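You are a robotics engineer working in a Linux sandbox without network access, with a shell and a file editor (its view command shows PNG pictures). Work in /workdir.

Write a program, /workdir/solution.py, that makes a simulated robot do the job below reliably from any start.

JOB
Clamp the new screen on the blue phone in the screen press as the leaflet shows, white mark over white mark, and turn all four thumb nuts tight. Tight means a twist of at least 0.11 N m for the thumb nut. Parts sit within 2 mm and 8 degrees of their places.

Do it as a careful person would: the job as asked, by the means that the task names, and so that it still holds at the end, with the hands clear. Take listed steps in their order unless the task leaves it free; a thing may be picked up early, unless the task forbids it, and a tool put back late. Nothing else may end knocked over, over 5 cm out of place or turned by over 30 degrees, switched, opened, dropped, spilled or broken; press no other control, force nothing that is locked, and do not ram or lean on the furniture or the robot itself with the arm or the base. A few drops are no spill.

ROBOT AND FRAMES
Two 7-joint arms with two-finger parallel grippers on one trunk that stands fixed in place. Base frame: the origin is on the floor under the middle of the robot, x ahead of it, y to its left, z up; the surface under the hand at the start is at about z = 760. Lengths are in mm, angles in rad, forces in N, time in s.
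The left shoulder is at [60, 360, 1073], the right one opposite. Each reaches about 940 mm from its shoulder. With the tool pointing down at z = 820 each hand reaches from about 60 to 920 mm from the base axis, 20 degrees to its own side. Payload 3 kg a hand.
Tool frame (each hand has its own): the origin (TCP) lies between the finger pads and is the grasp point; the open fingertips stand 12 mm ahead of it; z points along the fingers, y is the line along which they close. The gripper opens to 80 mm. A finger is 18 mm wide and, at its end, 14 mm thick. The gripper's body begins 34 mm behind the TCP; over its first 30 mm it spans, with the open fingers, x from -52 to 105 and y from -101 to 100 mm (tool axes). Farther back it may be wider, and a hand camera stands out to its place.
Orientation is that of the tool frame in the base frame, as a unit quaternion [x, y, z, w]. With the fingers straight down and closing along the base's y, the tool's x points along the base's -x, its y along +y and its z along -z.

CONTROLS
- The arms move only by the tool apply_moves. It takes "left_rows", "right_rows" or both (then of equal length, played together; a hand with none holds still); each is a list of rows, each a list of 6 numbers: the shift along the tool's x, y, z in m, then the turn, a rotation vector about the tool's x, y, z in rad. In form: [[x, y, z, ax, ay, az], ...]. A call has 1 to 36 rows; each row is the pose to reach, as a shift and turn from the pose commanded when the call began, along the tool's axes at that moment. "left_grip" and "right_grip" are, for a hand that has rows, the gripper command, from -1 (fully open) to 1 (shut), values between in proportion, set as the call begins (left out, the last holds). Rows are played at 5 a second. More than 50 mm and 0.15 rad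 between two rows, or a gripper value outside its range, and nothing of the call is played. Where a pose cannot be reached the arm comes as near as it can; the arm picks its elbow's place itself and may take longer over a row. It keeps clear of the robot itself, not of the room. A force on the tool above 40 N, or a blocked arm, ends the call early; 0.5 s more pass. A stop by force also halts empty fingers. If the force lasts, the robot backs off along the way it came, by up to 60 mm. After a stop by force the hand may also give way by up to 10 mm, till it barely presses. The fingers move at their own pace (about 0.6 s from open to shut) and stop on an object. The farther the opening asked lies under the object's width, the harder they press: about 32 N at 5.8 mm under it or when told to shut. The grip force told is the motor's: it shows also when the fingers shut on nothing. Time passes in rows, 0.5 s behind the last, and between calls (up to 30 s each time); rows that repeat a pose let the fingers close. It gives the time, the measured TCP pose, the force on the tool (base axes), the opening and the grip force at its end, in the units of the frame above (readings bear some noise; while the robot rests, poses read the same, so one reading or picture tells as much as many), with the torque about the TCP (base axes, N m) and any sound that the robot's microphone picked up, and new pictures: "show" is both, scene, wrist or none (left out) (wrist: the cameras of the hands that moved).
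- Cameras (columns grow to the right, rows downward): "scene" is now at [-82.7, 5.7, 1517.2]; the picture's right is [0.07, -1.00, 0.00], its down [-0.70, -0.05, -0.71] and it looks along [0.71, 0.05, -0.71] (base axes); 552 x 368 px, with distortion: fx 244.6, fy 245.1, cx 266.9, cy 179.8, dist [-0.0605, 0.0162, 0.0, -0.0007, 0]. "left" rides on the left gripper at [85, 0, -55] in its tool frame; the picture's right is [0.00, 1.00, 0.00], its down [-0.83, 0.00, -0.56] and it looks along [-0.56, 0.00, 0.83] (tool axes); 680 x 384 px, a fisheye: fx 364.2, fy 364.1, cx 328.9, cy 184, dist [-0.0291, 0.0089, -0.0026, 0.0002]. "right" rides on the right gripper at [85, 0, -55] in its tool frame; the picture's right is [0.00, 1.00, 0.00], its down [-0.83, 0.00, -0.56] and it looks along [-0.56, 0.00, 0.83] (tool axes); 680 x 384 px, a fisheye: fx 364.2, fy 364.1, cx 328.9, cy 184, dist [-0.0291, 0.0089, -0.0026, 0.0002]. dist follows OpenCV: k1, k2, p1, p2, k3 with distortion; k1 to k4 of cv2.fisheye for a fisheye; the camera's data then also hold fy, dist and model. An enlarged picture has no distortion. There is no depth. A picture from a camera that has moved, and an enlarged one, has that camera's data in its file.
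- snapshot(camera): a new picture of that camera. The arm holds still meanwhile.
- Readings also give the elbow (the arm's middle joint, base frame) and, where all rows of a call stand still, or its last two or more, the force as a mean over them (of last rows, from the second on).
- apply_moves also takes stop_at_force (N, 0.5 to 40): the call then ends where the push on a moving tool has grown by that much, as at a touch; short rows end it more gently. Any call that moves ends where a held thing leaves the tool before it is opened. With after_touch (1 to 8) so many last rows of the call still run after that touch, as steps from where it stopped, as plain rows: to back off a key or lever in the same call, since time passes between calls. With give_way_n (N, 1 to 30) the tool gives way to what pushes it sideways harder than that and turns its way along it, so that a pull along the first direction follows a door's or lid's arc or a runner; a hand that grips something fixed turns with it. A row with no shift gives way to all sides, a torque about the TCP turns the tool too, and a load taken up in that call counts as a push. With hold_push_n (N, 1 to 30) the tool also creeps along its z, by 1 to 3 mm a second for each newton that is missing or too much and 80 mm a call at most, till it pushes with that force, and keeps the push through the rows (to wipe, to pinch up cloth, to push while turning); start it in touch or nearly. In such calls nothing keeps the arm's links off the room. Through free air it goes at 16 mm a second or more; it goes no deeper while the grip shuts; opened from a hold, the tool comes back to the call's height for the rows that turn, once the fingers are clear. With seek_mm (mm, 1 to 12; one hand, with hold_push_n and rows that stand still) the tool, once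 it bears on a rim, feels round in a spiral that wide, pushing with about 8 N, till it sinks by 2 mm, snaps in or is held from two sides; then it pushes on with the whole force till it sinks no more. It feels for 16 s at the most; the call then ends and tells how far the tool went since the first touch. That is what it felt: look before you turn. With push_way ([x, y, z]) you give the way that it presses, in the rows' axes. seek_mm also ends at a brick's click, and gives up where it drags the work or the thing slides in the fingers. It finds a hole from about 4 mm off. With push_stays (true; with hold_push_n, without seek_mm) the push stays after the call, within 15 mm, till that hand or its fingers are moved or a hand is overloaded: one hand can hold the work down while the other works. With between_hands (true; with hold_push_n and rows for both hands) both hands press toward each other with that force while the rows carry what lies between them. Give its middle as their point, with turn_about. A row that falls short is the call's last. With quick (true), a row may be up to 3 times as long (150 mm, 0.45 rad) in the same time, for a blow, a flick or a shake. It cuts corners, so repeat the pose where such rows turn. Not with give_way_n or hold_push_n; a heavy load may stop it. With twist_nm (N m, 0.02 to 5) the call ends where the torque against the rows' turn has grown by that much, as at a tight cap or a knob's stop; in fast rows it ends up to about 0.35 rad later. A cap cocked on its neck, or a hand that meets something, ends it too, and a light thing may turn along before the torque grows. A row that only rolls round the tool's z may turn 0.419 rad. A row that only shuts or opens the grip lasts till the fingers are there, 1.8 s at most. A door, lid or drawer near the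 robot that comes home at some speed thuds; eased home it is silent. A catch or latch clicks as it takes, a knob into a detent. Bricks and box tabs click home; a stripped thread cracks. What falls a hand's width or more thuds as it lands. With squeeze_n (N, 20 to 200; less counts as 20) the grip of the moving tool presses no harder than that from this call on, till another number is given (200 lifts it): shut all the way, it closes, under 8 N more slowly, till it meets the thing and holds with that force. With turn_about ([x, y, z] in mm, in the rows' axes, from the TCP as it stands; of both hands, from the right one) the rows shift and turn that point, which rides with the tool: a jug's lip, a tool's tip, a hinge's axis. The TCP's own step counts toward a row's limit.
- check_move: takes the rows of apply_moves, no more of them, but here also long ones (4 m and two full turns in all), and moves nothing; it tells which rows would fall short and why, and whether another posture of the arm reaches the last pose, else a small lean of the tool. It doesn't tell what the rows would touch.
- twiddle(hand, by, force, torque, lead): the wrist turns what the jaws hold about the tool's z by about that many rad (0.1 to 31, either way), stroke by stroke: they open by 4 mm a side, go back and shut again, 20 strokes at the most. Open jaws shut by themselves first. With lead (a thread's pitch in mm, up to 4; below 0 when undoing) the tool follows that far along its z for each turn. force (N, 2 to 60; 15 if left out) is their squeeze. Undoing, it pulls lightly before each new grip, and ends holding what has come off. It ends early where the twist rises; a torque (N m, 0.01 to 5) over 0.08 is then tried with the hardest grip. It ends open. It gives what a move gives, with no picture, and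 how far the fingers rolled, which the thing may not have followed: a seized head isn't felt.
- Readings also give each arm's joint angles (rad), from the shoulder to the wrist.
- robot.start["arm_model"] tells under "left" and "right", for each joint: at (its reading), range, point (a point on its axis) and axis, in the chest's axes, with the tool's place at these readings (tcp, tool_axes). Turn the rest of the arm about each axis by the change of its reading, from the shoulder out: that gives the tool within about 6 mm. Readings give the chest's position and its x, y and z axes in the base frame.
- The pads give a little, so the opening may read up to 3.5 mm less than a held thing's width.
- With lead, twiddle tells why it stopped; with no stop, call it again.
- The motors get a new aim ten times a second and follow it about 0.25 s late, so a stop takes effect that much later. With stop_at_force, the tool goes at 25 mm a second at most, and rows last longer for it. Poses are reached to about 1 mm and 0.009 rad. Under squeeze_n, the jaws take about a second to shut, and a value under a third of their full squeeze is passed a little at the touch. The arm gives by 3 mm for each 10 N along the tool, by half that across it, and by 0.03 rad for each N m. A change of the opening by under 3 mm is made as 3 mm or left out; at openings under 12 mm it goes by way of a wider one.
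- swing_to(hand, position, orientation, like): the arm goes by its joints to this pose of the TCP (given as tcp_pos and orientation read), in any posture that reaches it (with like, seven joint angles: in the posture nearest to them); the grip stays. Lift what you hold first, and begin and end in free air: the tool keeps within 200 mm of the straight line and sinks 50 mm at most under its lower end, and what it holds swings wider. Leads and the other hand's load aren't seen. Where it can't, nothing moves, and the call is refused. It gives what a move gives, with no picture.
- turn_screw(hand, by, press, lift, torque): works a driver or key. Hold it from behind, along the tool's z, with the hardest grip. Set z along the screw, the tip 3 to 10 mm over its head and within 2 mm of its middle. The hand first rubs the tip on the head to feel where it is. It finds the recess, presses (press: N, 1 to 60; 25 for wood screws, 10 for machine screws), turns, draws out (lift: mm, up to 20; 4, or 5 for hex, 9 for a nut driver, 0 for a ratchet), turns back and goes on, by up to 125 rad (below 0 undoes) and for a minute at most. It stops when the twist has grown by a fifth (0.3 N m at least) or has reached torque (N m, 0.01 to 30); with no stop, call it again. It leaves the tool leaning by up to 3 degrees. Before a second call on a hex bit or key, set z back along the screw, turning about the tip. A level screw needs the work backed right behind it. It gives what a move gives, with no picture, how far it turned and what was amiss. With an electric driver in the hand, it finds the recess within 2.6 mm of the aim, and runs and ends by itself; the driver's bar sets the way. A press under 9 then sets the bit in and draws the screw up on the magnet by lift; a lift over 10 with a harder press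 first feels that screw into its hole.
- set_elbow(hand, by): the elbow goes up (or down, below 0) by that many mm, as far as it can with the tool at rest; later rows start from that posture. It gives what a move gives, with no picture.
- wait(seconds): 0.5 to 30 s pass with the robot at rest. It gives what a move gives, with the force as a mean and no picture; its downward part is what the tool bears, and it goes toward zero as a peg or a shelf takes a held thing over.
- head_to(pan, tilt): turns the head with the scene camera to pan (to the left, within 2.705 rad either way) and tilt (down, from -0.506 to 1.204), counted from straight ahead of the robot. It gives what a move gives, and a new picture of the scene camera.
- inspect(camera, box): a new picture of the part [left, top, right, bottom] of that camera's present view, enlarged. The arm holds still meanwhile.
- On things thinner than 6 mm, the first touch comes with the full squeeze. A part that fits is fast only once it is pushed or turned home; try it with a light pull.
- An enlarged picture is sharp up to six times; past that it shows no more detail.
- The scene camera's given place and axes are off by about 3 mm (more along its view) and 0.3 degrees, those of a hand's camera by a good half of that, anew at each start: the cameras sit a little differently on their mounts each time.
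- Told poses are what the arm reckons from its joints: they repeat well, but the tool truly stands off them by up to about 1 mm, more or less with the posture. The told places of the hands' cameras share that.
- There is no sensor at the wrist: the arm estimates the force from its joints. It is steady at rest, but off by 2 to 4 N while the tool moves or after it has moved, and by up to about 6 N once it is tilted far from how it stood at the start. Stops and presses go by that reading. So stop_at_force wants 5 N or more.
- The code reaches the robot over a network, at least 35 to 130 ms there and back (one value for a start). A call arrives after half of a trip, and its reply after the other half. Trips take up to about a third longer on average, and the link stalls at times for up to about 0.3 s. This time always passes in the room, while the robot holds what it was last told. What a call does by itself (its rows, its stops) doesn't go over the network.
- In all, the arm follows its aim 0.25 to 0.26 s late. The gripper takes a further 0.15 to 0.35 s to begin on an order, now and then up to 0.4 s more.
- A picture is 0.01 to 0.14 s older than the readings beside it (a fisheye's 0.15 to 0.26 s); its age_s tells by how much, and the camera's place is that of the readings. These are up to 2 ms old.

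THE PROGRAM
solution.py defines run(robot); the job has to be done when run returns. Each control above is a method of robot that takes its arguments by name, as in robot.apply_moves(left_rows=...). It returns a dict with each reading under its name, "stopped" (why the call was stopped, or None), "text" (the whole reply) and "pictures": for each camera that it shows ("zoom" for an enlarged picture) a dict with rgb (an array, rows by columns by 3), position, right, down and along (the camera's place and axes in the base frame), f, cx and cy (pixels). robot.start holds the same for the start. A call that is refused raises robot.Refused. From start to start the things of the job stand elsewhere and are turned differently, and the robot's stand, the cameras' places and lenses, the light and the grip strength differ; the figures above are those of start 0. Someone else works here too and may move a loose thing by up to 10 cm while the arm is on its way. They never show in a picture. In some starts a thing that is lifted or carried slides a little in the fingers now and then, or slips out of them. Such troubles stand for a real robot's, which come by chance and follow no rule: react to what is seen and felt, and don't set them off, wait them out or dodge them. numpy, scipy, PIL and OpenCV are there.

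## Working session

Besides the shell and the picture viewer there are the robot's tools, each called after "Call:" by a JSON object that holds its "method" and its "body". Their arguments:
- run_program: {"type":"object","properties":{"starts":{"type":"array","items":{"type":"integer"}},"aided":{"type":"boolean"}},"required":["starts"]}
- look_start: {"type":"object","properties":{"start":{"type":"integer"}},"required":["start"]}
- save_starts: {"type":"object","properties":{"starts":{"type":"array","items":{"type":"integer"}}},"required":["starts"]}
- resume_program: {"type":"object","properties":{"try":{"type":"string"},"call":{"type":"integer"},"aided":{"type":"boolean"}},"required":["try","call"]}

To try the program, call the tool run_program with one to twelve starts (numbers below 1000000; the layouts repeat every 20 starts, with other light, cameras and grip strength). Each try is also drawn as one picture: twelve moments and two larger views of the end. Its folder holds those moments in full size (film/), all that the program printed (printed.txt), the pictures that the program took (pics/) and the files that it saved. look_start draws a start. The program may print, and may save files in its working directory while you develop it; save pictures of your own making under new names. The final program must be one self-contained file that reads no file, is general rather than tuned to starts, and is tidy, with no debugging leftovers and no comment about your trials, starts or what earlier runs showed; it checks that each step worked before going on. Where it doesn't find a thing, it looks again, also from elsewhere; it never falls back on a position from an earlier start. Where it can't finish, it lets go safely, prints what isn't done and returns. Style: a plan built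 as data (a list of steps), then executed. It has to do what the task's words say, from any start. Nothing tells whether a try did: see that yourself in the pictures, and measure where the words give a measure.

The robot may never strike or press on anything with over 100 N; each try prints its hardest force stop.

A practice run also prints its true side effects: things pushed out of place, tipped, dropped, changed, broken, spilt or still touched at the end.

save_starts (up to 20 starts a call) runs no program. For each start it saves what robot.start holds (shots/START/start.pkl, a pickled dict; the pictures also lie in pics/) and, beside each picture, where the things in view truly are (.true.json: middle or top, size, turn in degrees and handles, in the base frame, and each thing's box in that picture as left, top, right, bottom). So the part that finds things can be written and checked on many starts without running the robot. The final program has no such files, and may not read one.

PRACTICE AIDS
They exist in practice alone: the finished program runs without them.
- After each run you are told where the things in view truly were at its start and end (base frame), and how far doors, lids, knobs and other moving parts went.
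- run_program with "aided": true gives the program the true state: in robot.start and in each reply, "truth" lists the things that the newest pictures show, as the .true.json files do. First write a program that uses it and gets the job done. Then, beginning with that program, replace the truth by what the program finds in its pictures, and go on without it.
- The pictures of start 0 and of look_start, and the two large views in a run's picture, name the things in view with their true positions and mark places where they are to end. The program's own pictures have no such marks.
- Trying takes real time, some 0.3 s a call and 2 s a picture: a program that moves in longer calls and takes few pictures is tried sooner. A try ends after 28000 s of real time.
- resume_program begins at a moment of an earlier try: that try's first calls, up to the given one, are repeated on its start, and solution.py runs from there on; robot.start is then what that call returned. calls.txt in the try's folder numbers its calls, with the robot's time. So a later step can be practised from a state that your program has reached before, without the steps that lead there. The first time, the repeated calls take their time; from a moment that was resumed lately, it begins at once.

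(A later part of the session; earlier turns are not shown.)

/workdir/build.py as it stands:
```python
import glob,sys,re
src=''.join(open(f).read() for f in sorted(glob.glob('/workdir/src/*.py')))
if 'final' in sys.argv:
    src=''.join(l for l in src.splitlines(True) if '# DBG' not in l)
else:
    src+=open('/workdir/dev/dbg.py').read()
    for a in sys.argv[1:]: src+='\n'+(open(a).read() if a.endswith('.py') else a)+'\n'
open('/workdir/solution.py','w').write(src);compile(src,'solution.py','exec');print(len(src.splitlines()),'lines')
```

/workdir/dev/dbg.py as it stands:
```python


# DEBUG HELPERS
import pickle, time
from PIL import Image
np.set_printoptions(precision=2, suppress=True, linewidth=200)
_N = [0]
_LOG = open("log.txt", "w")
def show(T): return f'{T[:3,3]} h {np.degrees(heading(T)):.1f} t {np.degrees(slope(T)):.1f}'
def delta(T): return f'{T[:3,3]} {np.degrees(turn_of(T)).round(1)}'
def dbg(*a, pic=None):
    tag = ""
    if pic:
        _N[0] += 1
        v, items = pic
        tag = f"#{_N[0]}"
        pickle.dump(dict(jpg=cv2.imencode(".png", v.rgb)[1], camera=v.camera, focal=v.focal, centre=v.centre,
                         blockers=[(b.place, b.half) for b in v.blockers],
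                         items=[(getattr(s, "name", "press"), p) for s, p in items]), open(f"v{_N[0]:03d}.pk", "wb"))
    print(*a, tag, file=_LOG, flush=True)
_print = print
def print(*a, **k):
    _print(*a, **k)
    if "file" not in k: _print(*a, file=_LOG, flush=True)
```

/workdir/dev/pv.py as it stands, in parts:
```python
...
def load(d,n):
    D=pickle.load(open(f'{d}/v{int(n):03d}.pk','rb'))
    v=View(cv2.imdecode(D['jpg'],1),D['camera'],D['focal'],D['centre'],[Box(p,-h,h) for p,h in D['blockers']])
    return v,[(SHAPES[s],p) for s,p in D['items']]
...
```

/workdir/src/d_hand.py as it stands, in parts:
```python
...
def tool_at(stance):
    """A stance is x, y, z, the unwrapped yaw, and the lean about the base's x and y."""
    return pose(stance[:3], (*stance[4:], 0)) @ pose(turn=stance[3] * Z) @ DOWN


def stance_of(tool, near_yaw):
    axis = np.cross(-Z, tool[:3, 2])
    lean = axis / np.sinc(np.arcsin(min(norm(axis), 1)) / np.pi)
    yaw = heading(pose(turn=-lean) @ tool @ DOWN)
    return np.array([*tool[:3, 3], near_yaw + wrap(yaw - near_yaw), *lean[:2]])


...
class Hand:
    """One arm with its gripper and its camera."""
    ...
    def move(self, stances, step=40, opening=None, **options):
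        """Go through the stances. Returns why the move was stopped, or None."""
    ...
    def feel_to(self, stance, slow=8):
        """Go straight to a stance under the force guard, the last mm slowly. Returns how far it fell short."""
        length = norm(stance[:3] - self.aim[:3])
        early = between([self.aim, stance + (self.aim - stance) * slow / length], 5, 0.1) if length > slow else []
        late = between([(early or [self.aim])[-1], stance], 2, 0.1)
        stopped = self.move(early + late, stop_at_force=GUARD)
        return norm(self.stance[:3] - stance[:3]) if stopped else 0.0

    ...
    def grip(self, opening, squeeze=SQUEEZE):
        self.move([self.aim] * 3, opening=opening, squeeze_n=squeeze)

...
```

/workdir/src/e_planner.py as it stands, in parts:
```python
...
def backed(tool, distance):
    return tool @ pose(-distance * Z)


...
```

View /workdir/pics/a.png

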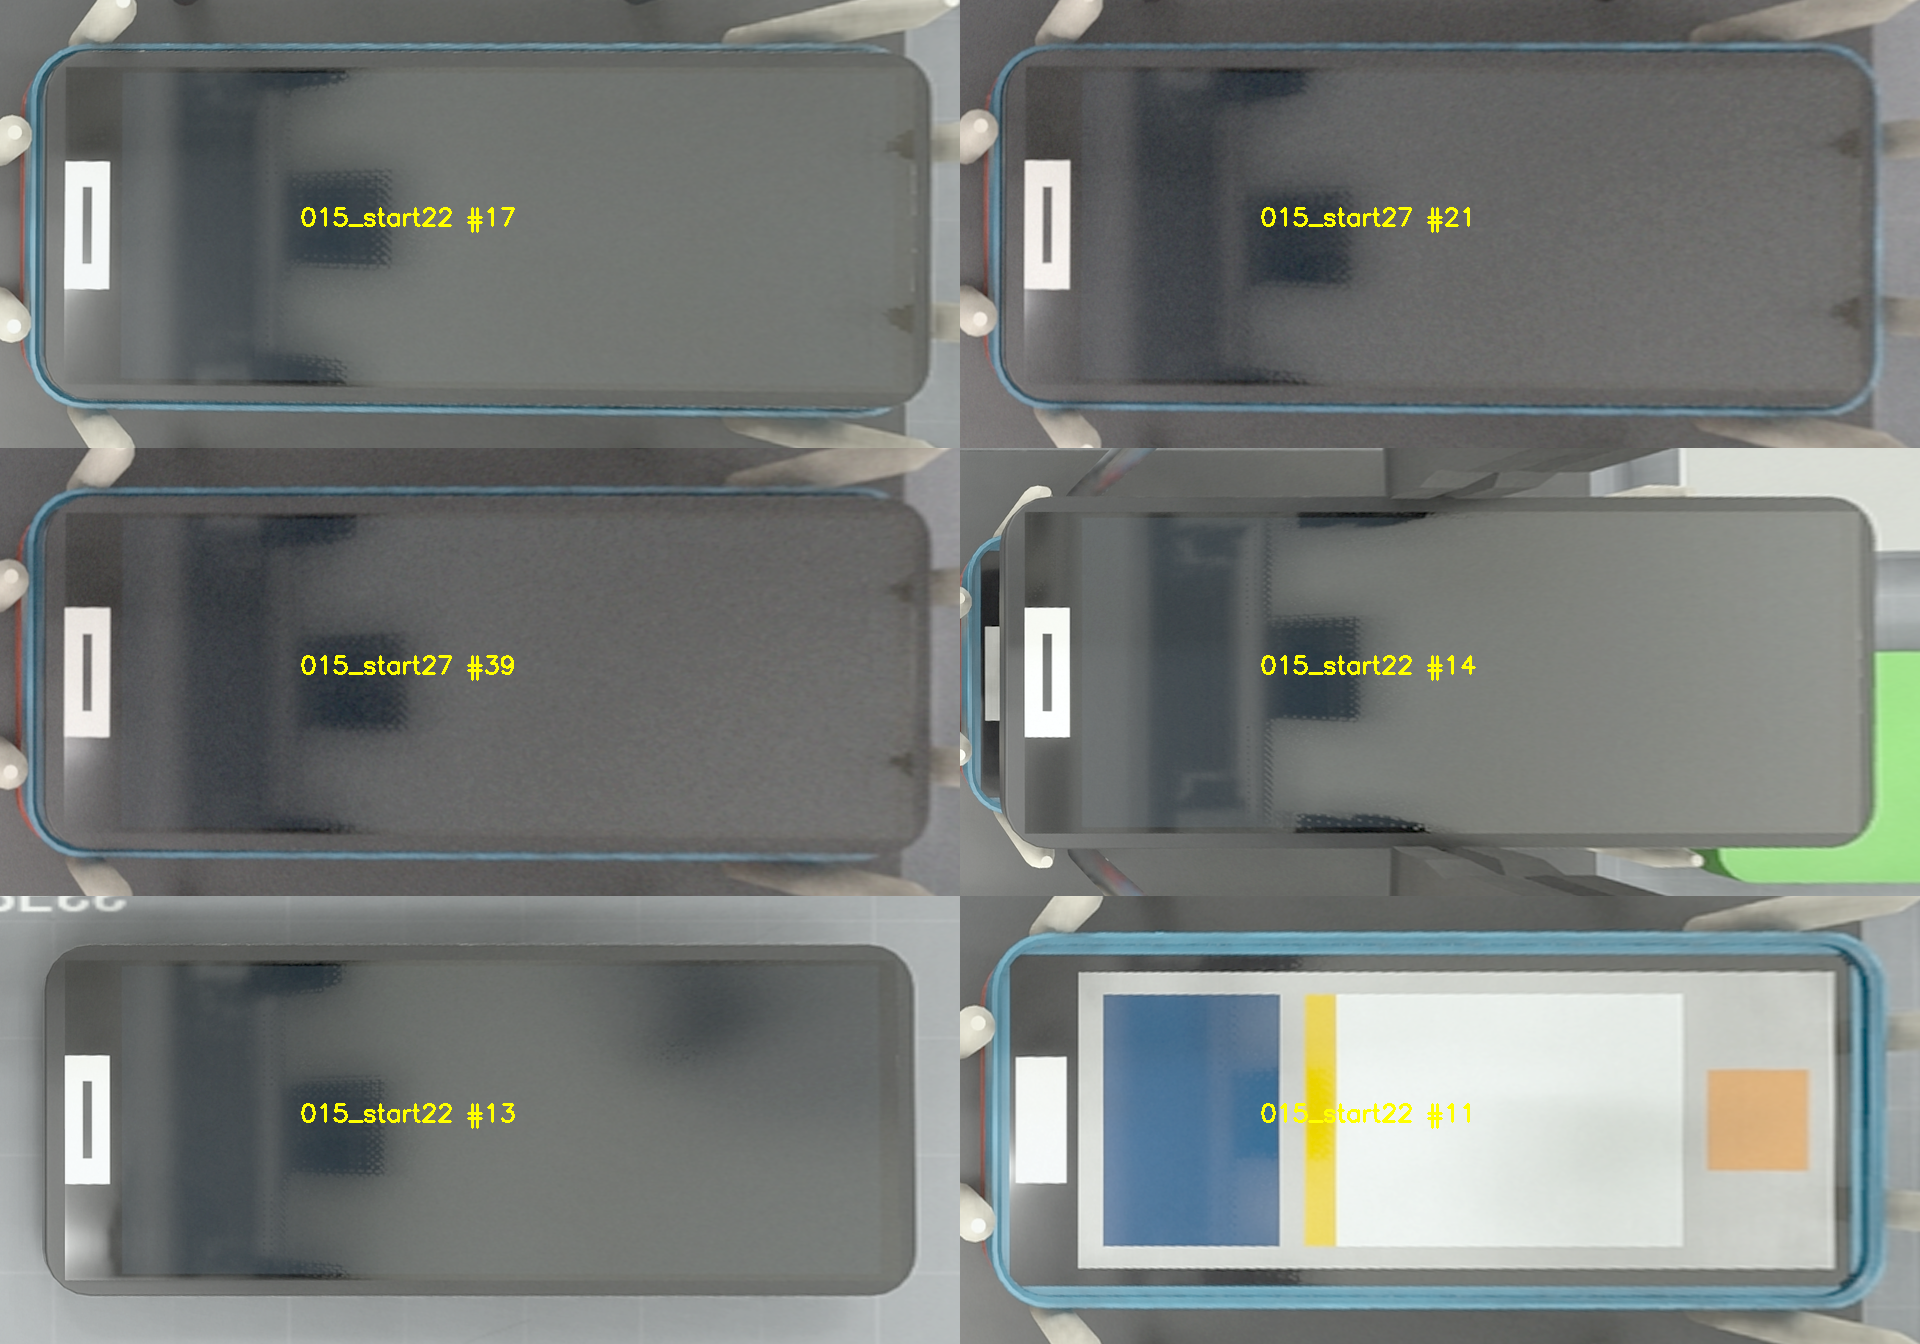

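```bash
cd /workdir; cat >> dev/dbg.py <<'EOF'

_STD = ('clock', 'left_', 'right_', 'chest', 'head', 'left joints', 'right joints')
class Spy:
    """Logs every call."""
    def __init__(s, robot): s._r = robot; s.calls = 0; s.start = robot.start; s.Refused = robot.Refused; s.f = open("replies.txt", "w"); s.last = robot.start
    def __getattr__(s, name):
        fn = getattr(s._r, name)
        def call(**k):
            s.calls += 1
            o = fn(**k)
            side = next((d for d in ("left", "right") if d + "_rows" in k or k.get("hand") == d), None)
            ex = " | ".join(l for l in o["text"].split("\n") if not l.startswith(_STD))[:300] if name != "inspect" else ""
            ks = {a: (len(b), np.array(b[-1]) * [1000, 1000, 1000, 1, 1, 1]) if "rows" in a else b for a, b in k.items()}
            rd = [o.get("clock")] + ([np.array(o[side + "_tcp_pos"]), np.array(o[side + "_wrist_force"]), o[side + "_gripper_width"], np.array(o[side + "_joint angles"])] if side and side + "_tcp_pos" in o else [])
            _print(s.calls, name, ks, *rd, ex, file=s.f, flush=True)
            if o.get("truth"): s.truth = o["truth"]
            if "clock" in o: s.last = o
            return o
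        return call
def truth(job, *names):
    T = getattr(job.robot, "truth", [])
    dbg("  TRUE", [(t["name"].split()[-1], t["centre"], t["yaw"], t["tilt"], t["foot_top_z"]) for t in T if any(n in t["name"] for n in names)])
def save_state(job, number):
    r = job.robot
    for o in (job, *job.hands.values()): o.robot = None
    class P(pickle.Pickler):
        def persistent_id(s, o): return o.name if isinstance(o, Part) else ("class", o.__name__) if isinstance(o, type) and o.__name__ in ("Job", "Hand", "Scene", "Thing", "Box", "Load") else None
    with open(f"state{number:02d}.pk", "wb") as f: P(f).dump(job)
    for o in (job, *job.hands.values()): o.robot = r
    dbg("   state", number, "call", r.calls, "clock", r.last.get("clock"))
def load_state(robot, path):
    class U(pickle.Unpickler):
        def persistent_load(s, i): return globals()[i[1]] if isinstance(i, tuple) else next(p for p in globals().values() if isinstance(p, Part) and p.name == i)
    job = U(open(path, "rb")).load()
    for o in (job, *job.hands.values()): o.robot = robot
    return job
EOF
cat > dev/x1.py <<'EOF'
def run(robot):
    robot=Spy(robot)
    o=robot.wait(seconds=.5);s=robot.snapshot(camera='left');robot.start=dict(o,pictures=s['pictures'])
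    h=Hand(robot,'left');print(h.stance)
    print(h.feel_to(np.array([564.41,-10,810.04,-1.57,0,-0.11])),h.stance)
    h.grip(0);print(h.stance,h.opening)
    print(h.move([stance_of(backed(tool_at(h.aim),50),h.aim[3])]),h.stance)
EOF
python3 build.py dev/x1.py
```

```text
1378 lines
```

Call:
{"method": "resume_program", "body": {"try": "015_start22", "call": 118}}

```text
start 22: the program ran to its end; ended at 162 s after 5 calls; force stops 0; side effects: none; picture: runs/016_start22/film.png
truly, at the start (base frame, mm): bed pad middle [591.0, 185.0, 775.0], turned -90.0 degrees; screenless phone middle [505.0, 185.0, 771.0], turned -90.0 degrees; new screen middle [419.0, 185.0, 775.0], turned -90.0 degrees; cushion pad middle [591.0, -205.0, 775.0], turned -90.0 degrees; press plate middle [505.0, -205.0, 770.0], turned -90.0 degrees; clamp bar middle [525.0, 292.0, 771.0], turned -90.0 degrees; clamp bar middle [584.0, -331.0, 771.0], turned 57.0 degrees; thick washer middle [363.0, -53.0, 766.0], turned 112.0 degrees; thick washer middle [366.0, 15.0, 767.0], turned -110.0 degrees; thick washer middle [440.0, 302.0, 769.0], turned 166.0 degrees; thick washer middle [441.0, -128.0, 769.0], turned 171.0 degrees; thumb nut middle [410.0, -86.0, 773.0], turned 1.0 degrees; thumb nut middle [462.0, -41.0, 773.0], turned 113.0 degrees; thumb nut middle [378.0, -173.0, 773.0], turned 147.0 degrees; thumb nut middle [500.0, -305.0, 773.0], turned 2.0 degrees; suction cup middle [750.0, 290.0, 781.0], turned 90.0 degrees
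truly, at the end (base frame, mm): bed pad middle [576.0, -11.0, 784.0], turned -90.0 degrees; screenless phone middle [577.0, -11.0, 792.0], turned -90.0 degrees; new screen middle [575.0, -11.0, 797.0], turned -90.0 degrees; cushion pad middle [591.0, -205.0, 775.0], turned -90.0 degrees; press plate middle [505.0, -205.0, 770.0], turned -90.0 degrees; clamp bar middle [526.0, 292.0, 771.0], turned -90.0 degrees; clamp bar middle [584.0, -331.0, 771.0], turned 57.0 degrees; thick washer middle [363.0, -53.0, 766.0], turned 111.0 degrees; thick washer middle [366.0, 15.0, 767.0], turned -110.0 degrees; thick washer middle [441.0, 302.0, 769.0], turned 165.0 degrees; thick washer middle [442.0, -128.0, 769.0], turned 171.0 degrees; thumb nut middle [411.0, -86.0, 773.0], turned 0.0 degrees; thumb nut middle [463.0, -41.0, 773.0], turned 113.0 degrees; thumb nut middle [379.0, -173.0, 773.0], turned 147.0 degrees; thumb nut middle [500.0, -305.0, 773.0], turned 2.0 degrees; screen press middle [577.0, -11.0, 801.0], turned -90.0 degrees
truly, parts that move: picture frame strut turns from -88 (shut) to 0 (open) degrees: 0 at the start, 0 to 0 on the way, 0 at the end
[560.1   -9.7  849.8   -1.57  -0.01  -0.12]
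0.0 [564.1  -10.   810.5   -1.57   0.    -0.11]
[555.   -11.9  810.2   -1.57  -0.    -0.09] 25.2
the arm fell short [558.7   -9.2  859.6   -1.57   0.    -0.1 ]
```

```bash
cd /workdir && ls && cat build.py && cat src/a_geometry.py src/b_vision.py
```

```text
base.py
build.py
dev
geo.py
lay.py
mont.py
pics
runs
shots
solution.py
src
start0
import glob,sys,re
src=''.join(open(f).read() for f in sorted(glob.glob('/workdir/src/*.py')))
if 'final' in sys.argv:
    src=''.join(l for l in src.splitlines(True) if '# DBG' not in l)
else:
    src+=open('/workdir/dev/dbg.py').read()
    for a in sys.argv[1:]: src+='\n'+(open(a).read() if a.endswith('.py') else a)+'\n'
open('/workdir/solution.py','w').write(src);compile(src,'solution.py','exec');print(len(src.splitlines()),'lines')
"""Clamp a new screen on the phone in the screen press.

The head camera surveys the table. Each hand calibrates its own camera on the press. Every part is
then measured from close by, grasped, measured again in the hand, set down under a force guard and
checked. Last, the four thumb nuts are run down and tightened crosswise.

Lengths are in mm, angles in rad. A pose is a 4 x 4 matrix in the base frame. A part's origin is the
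middle of its underside, with x along its length (toward the white mark, if it has one).
"""
from collections import Counter, namedtuple
from functools import lru_cache
from itertools import product, takewhile

import cv2
import numpy as np
from numpy.linalg import inv, norm
from scipy.spatial.transform import Rotation


class Setback(Exception):
    """A step did not work out and may be tried again."""


# ---------------------------------------------------------------------------------------- frames

X, Y, Z = np.eye(3)


def pose(shift=(0, 0, 0), turn=(0, 0, 0)):
    """The pose with this shift and this rotation vector."""
    matrix = np.eye(4)
    matrix[:3, :3] = cv2.Rodrigues(np.array(turn, float))[0]
    matrix[:3, 3] = shift
    return matrix


def frame(origin, axes):
    """The pose with this origin and these axes as its columns."""
    matrix = pose(origin)
    matrix[:3, :3] = axes
    return matrix


def carry(matrix, points):
    return np.asarray(points, float) @ matrix[:3, :3].T + matrix[:3, 3]


def turn_of(matrix):
    return Rotation.from_matrix(matrix[:3, :3]).as_rotvec()


def heading(matrix):
    return np.arctan2(matrix[1, 0], matrix[0, 0])


def slope(matrix):
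    return np.arccos(np.clip(matrix[2, 2], -1, 1))


def level(matrix, z):
    """The upright pose with the same heading at height z."""
    return pose((*matrix[:2, 3], z), heading(matrix) * Z)


def wrap(angle, period=2 * np.pi):
    return (angle + period / 2) % period - period / 2


class Box:
    """A block between two corners in its own frame; it hides things or is in the way."""

    def __init__(self, place, low, high):
        low, high = np.array(low, float), np.array(high, float)
        self.place = place @ pose((low + high) / 2)
        self.half = (high - low) / 2
        self.inward = inv(self.place)
        self.low, self.high = self.corners().min(0), self.corners().max(0)

    def corners(self):
        return carry(self.place, self.half * list(product((-1, 1), repeat=3)))

    def distance(self, points):
        over = np.abs(carry(self.inward, points)) - self.half
        return norm(np.maximum(over, 0), axis=-1) + np.minimum(over.max(-1), 0)

    def hides(self, eye, points):
        start = carry(self.inward, eye)
        ray = carry(self.inward, points) - start + 1e-9
        low, high = (-self.half - start) / ray, (self.half - start) / ray
        enter, leave = np.minimum(low, high).max(-1), np.maximum(low, high).min(-1)
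        return (enter < leave) & (enter < 1) & (leave > 0)

    def skin(self, spacing):
        """Points all over the surface."""
        lines = [np.linspace(-h, h, int(np.ceil(2 * h / spacing)) + 1) for h in self.half]
        grid = np.stack(np.meshgrid(*lines), -1).reshape(-1, 3)
        return carry(self.place, grid[np.isclose(np.abs(grid), self.half).any(1)])


# ---------------------------------------------------------------------------------------- shapes


def rectangle(x0, x1, half_width):
    return np.array([(x0, -half_width), (x1, -half_width), (x1, half_width), (x0, half_width)], float)


def polygon(radius, corners, centre=(0, 0)):
    angles = np.arange(corners) * 2 * np.pi / corners
    return centre + radius * np.c_[np.cos(angles), np.sin(angles)]


def rounded(length, width, radius):
    arc = polygon(radius, 16)
    signs = np.array([(1, 1), (-1, 1), (-1, -1), (1, -1)])
    inner = signs * (length / 2 - radius, width / 2 - radius)
    return np.vstack([inner[k] + arc[np.arange(4 * k, 4 * k + 5) % 16] for k in range(4)])


def line(start, end, spacing):
    """Edge samples along a line, as rows of point and direction."""
    start, along = np.array(start, float), np.subtract(end, start)
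    count = max(1, round(norm(along) / spacing))
    points = start + np.outer((np.arange(count) + 0.5) / count, along)
    return np.c_[points, np.tile(along / norm(along), (count, 1))]


def loop(outline, z, spacing):
    ends = np.c_[outline, np.full(len(outline), z)]
    return np.vstack([line(a, b, spacing) for a, b in zip(ends, np.roll(ends, -1, 0))])


class Prism:
    """A convex outline drawn up to a height, with prints or holes on its top and maybe a collar below."""

    def __init__(self, outline, height, spacing, prints=(), sunk=0, collar=0, bevel=0.02):
        self.height, self.collar, self.bevel = height, collar, bevel
        self.size = np.append(2 * outline.max(0), height)
        self.rim = loop(outline, height, spacing)
        self.foot = loop(outline, collar, 2 * spacing)
        self.top = np.vstack([self.rim] + [loop(p, height - sunk, spacing) for p in prints])

    def box(self, place, grow=0):
        half = self.size / 2 + grow
        return Box(place, (-half[0], -half[1], 0), (half[0], half[1], self.height + grow))

    def edges(self, eye):
        """The edge samples that show from the eye, which is given in the shape's frame."""
        sight = eye - self.foot[:, :3]
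        facing = (np.cross(self.foot[:, 3:], Z) * sight).sum(1) > 0.12 * norm(sight, axis=1)
        return np.vstack([self.top, self.foot[facing]])


class Press(Prism):
    """The base plate with its four threaded studs and eight guide pins."""

    STUDS = np.array([(-43, 40), (43, -40), (43, 40), (-43, -40)], float)
    PINS = np.array([(i * x, j * y) for x, y in ((33, 58), (14, 73.5)) for i in (-1, 1) for j in (-1, 1)])
    DECK, PIN_TOP, STUD_TOP = 16, 43, 70

    def __init__(self):
        super().__init__(rectangle(-55.6, 55.6, 87.6), self.DECK, 3)
        tips = [loop(polygon(2, 10, s), self.STUD_TOP, 9) for s in self.STUDS]
        tips += [loop(polygon(1.1, 6, p), self.PIN_TOP, 9) for p in self.PINS]
        self.top = np.vstack([self.rim] + tips)

    def edges(self, eye):
        posts = [(s, self.STUD_TOP - 18, self.STUD_TOP - 4) for s in self.STUDS]
        posts += [(p, self.DECK + 2, self.PIN_TOP - 6) for p in self.PINS]
        flanks = []
        for centre, low, high in posts:
            toward = (eye[:2] - centre) / norm(eye[:2] - centre)
            lean = min(3.03 / norm(eye[:2] - centre), 1)
            for side in (-1, 1):
                at = centre + 3.03 * (lean * toward + side * np.sqrt(1 - lean ** 2) * toward[::-1] * (1, -1))
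                flanks.append(line((*at, low), (*at, high), 2))
        return np.vstack([self.top] + flanks)


class Leaflet:
    """The sheet that leans back behind the press; its origin is the middle of its lower edge."""

    HALF_WIDTH, LENGTH, LEAN = 210, 300, np.radians(30)
    size, bevel = np.array([150, 420, 260]), 0.02

    def edges(self, eye):
        w, up = self.HALF_WIDTH, 130 * np.array([np.sin(self.LEAN), 0, np.cos(self.LEAN)])
        return np.vstack([line(-w * Y, w * Y, 5), line(w * Y, w * Y + up, 3), line(-w * Y, up - w * Y, 3)])

    def box(self, place):
        w = self.HALF_WIDTH
        return Box(place @ pose(turn=self.LEAN * Y), (0, -w, -5), (150, w, self.LENGTH + 5))


class Part(Prism):
    """A kind of part. Its symmetry is 1, 2, or 0 if it is round."""

    def __init__(self, name, symmetry, *prism, **details):
        super().__init__(*prism, **details)
        self.name, self.symmetry = name, symmetry


PRESS, LEAFLET, BOARD = Press(), Leaflet(), Prism(rounded(270, 660, 8), 6, 8)
BED_PAD = Part("red bed pad", 2, rounded(139.6, 58.6, 9), 5, 3)
PHONE = Part("blue phone", 1, rounded(139.8, 58.8, 9), 9, 3, sunk=2, prints=[
    rectangle(-64.3, 56.1, 23.6), rectangle(24, 52.1, 20), rectangle(15, 19.9, 20),
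    rectangle(-60.1, -44.1, 8), rectangle(57.9, 66, 10.1)])
SCREEN = Part("new screen", 1, rounded(135.9, 54.9, 7), 3.5, 2.5, prints=[
    rectangle(57.9, 65, 10.1), rectangle(60.7, 62.1, 6)])
CUSHION = Part("green cushion pad", 2, rounded(139.6, 58.6, 9), 5, 3)
PLATE = Part("press plate", 2, rounded(139.4, 58.4, 9), 8, 3)
BAR = Part("clamp bar", 2, rectangle(-53.8, 53.8, 8.8), 10, 3, bevel=0.3, prints=[
    polygon(3.85, 24, (x, 0)) for x in (-43, 43)])
WASHER = Part("washer", 0, polygon(9.03, 40), 6, 1.5, prints=[polygon(3.5, 20)])
NUT = Part("thumb nut", 0, polygon(13.05, 12), 14, 1.5, collar=4, prints=[polygon(3.3, 16)])


# ---------------------------------------------------------------------------------------- vision

Fit = namedtuple("Fit", "place support")


class View:
    """A picture without distortion, the pose of its camera, and the boxes known to hide things."""

    def __init__(self, rgb, camera, focal, centre, blockers=()):
        self.rgb, self.camera, self.focal, self.centre = rgb, camera, focal, np.array(centre, float)
        self.blockers = list(blockers)
        self.size = np.array(rgb.shape[1::-1])
        self.tone = cv2.GaussianBlur(16 * np.sqrt(rgb.astype(np.float32) + 8), (0, 0), 0.9)
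        self.faint = max(1.2, 2.5 * np.median(norm(np.diff(self.tone, axis=1), axis=2)))

    def pixels(self, points):
        """Where points in the camera's frame show."""
        return self.focal * points[..., :2] / np.maximum(points[..., 2:], 1) + self.centre

    def colours(self, place, points):
        at = self.pixels(carry(inv(self.camera) @ place, points)).astype(np.float32)
        return cv2.remap(self.rgb, at[None], None, cv2.INTER_LINEAR)[0].astype(float)

    def outline(self, shape, place, in_camera=None):
        """The shape's edge samples in sight: their points, pixels and normals in the picture."""
        in_camera = inv(self.camera) @ place if in_camera is None else in_camera
        edges = shape.edges(inv(in_camera)[:3, 3])
        at = self.pixels(carry(in_camera, edges[:, :3]))
        along = self.pixels(carry(in_camera, edges[:, :3] + 0.1 * edges[:, 3:])) - at
        seen = ((at > 4) & (at < self.size - 5)).all(1)
        for box in self.blockers:
            seen &= ~box.hides(self.camera[:3, 3], carry(place, edges[:, :3]))
        normal = along[:, ::-1] * (1, -1) / (norm(along, axis=1, keepdims=True) + 1e-9)
        return edges[seen, :3], at[seen], normal[seen]

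    def probe(self, at, normal, width):
        """The offset and the strength of the likeliest edge across each sample."""
        reach = int(2.5 * width + 3)
        steps = np.arange(-reach, reach + 1)
        across = at[:, None] + steps[None, :, None] * normal[:, None]
        along = normal[:, None, ::-1] * (1, -1)
        profile = np.mean([cv2.remap(self.tone, (across + k * along).astype(np.float32), None, cv2.INTER_LINEAR,
                                     borderMode=cv2.BORDER_REPLICATE) for k in (-1.5, 0, 1.5)], 0)
        rise = norm(profile[:, 2:] - profile[:, :-2], axis=2) / 2
        before, peak, after = rise[:, :-2], rise[:, 1:-1], rise[:, 2:]
        offset = steps[2:-2] + np.clip(0.5 * (before - after) / np.minimum(before - 2 * peak + after, -1e-6), -0.5, 0.5)
        strength = peak ** 2 / (peak ** 2 + self.faint ** 2) * ((peak >= before) & (peak > after))
        best = (strength * peak ** 0.3 * np.exp(-0.5 * (offset / width) ** 2)).argmax(1)
        rows = np.arange(len(at))
        return offset[rows, best], strength[rows, best]

    def grain(self, shrink):
        """Edge strength and direction at a coarser scale, as numbers with twice the edge's angle."""
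        tone = cv2.resize(self.tone, None, fx=1 / shrink, fy=1 / shrink, interpolation=cv2.INTER_AREA)
        dx, dy = (cv2.Sobel(tone, cv2.CV_32F, *d) / 8 for d in ((1, 0), (0, 1)))
        field = ((dx + 1j * dy) ** 2).sum(2)
        field = field / (np.abs(field) + 2 * self.faint ** 2)
        return field.astype(np.complex64)

    def scale(self, place):
        """Pixels per mm at a place."""
        return self.focal / carry(inv(self.camera), place[:3, 3])[2]


def align(views, shape, model, doubt, rough):
    """Pull a shape's edges onto those in the pictures.

    model(x) gives the shape's place and each camera's pose; doubt holds the prior spread of each x;
    rough is how far off, in mm, the edges may lie at first. Returns x and the share of edges found.
    """
    x, doubt = np.zeros(len(doubt)), np.array(doubt, float)

    def in_cameras(values):
        place, cameras = model(values)
        return [inv(camera) @ place for camera in cameras]

    for share in (1, 1, 0.7, 0.5, 0.35, 0.25, 0.15, 0.1, 0.1):
        place, now = model(x)[0], in_cameras(x)
        nudged = [in_cameras(x + 1e-4 * unit) for unit in np.eye(len(x))]
        rows, misses, weights, widths, near = [], [], [], [], []
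        for k, view in enumerate(views):
            points, at, normal = view.outline(shape, place, now[k])
            if len(points) < 12:
                return x, 0.0
            width = max(1.4, share * rough * view.scale(place))
            offset, strength = view.probe(at, normal, width)
            rows.append(np.stack([((view.pixels(carry(m[k], points)) - at) * normal).sum(1) / 1e-4 for m in nudged], 1))
            misses.append(offset)
            weights.append(strength)
            widths.append(np.full(len(at), width))
            near.append(np.abs(offset) < max(1.2, 0.25 * view.scale(place)))
        rows, misses, weights, widths, near = map(np.concatenate, (rows, misses, weights, widths, near))
        step = np.zeros(len(x))
        for _ in range(3):
            weight = weights / (1 + ((misses - rows @ step) / (0.7 * widths)) ** 2) ** 2 / widths ** 2
            step = np.linalg.solve(rows.T @ (rows * weight[:, None]) + np.diag(doubt ** -2),
                                   rows.T @ (weight * misses) - x / doubt ** 2)
        x = x + step
    return x, float(np.mean(near & (weights > 0.5)))


def refine(views, shape, place, doubt, rough):
    """Fit a shape near a place. Doubt is along and about its own axes; a bevel blurs its width."""

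    def model(x):
        widened = np.diag([1, 1 + 2 * x[6] / shape.size[1], 1, 1])
        return place @ pose(x[:3], x[3:6]) @ widened, [view.camera for view in views]

    x, support = align(views, shape, model, [*doubt, shape.bevel], rough)
    return Fit(place @ pose(x[:3], x[3:6]), support)


def locate(view, shape, guesses, spans, pitch, doubt):
    """Try each guess at all shifts within the spans (vectors), then refine the likeliest few."""
    shrink = max(1.0, 0.8 * pitch * view.scale(guesses[0]))
    grain = view.grain(shrink)
    counts = [int(np.ceil(norm(span) / pitch)) for span in spans]
    shifts = np.array(list(product(*(np.linspace(-1, 1, 2 * n + 1) for n in counts)))) @ np.array(spans, float)
    inward, found = inv(view.camera), []
    for guess in guesses:
        points, _, normal = view.outline(shape, guess)
        if len(points) < 12:
            continue
        at = view.pixels(carry(inward @ guess, points) + (shifts @ inward[:3, :3].T)[:, None])
        cell = np.clip(((at + 0.5) / shrink).astype(int), 0, np.array(grain.shape[::-1]) - 1)
        score = (grain[cell[..., 1], cell[..., 0]] * (normal @ (1, -1j)) ** 2).real.mean(1)
        found.append((score.max(), pose(shifts[score.argmax()]) @ guess))
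    found.sort(key=lambda f: -f[0])
    fits = [refine([view], shape, place, doubt, pitch) for _, place in found[:6]]
    return max(fits, key=lambda fit: fit.support, default=Fit(guesses[0], 0.0))


def from_above(views, low, high, z):
    """Join pictures taken from one spot into one that looks straight down, 1 mm to a pixel at height z."""
    eye = views[0].camera[:3, 3]
    xs, ys = np.arange(high[0], low[0], -1.0), np.arange(high[1], low[1], -1.0)
    ground = np.stack(np.broadcast_arrays(xs[:, None], ys[None], z), -1)
    total, weights = np.zeros(ground.shape), np.full(ground.shape[:2], 1e-6)
    for view in views:
        at = view.pixels(carry(inv(view.camera), ground)).astype(np.float32)
        weight = np.clip(np.minimum(at - 1, view.size - 2 - at).min(-1) / 40, 0, 1) ** 2
        total += weight[..., None] * cv2.remap(view.rgb, at, None, cv2.INTER_CUBIC)
        weights += weight
    camera = frame(eye, np.c_[-Y, -X, -Z])
    return View((total / weights[..., None]).astype(np.uint8), camera, eye[2] - z, (ys[0] - eye[1], xs[0] - eye[0]))


def spot(top_view, edges, z, headings, count, shrink):
    """The places in a view from above whose edges best match a flat outline at height z."""
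    grain = top_view.grain(shrink)
    scale = top_view.scale(pose(z * Z))
    half = int(norm(edges[:, :2], axis=1).max() * scale / shrink) + 2
    best, best_heading = np.full(grain.shape, -1.0), np.zeros(grain.shape)
    for angle in headings:
        turned = (edges[:, :2] @ (1, 1j)) * np.exp(1j * angle) * scale / shrink
        cells = (np.round(half - turned.real).astype(int), np.round(half - turned.imag).astype(int))
        kernel = np.zeros((2 * half + 1,) * 2, complex)
        np.add.at(kernel, cells, ((edges[:, 3:5] @ (1, 1j)) * np.exp(1j * angle)) ** 2 / len(edges))
        score = sum(cv2.filter2D(np.ascontiguousarray(a), -1, b.astype(np.float32), borderType=cv2.BORDER_CONSTANT)
                    for a, b in ((grain.real, kernel.real), (-grain.imag, kernel.imag)))
        best_heading[score > best] = angle
        best = np.maximum(best, score)
    rows, columns = np.nonzero(best >= cv2.dilate(best, np.ones((7, 7))))
    places = []
    for k in np.argsort(-best[rows, columns])[:count]:
        offset = ((np.array([columns[k], rows[k]]) + 0.5) * shrink - 0.5 - top_view.centre) / scale
        x, y = top_view.camera[:2, 3] - offset[::-1]
        places.append(Fit(pose((x, y, z), best_heading[rows[k], columns[k]] * Z), best[rows[k], columns[k]]))
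    return places
```

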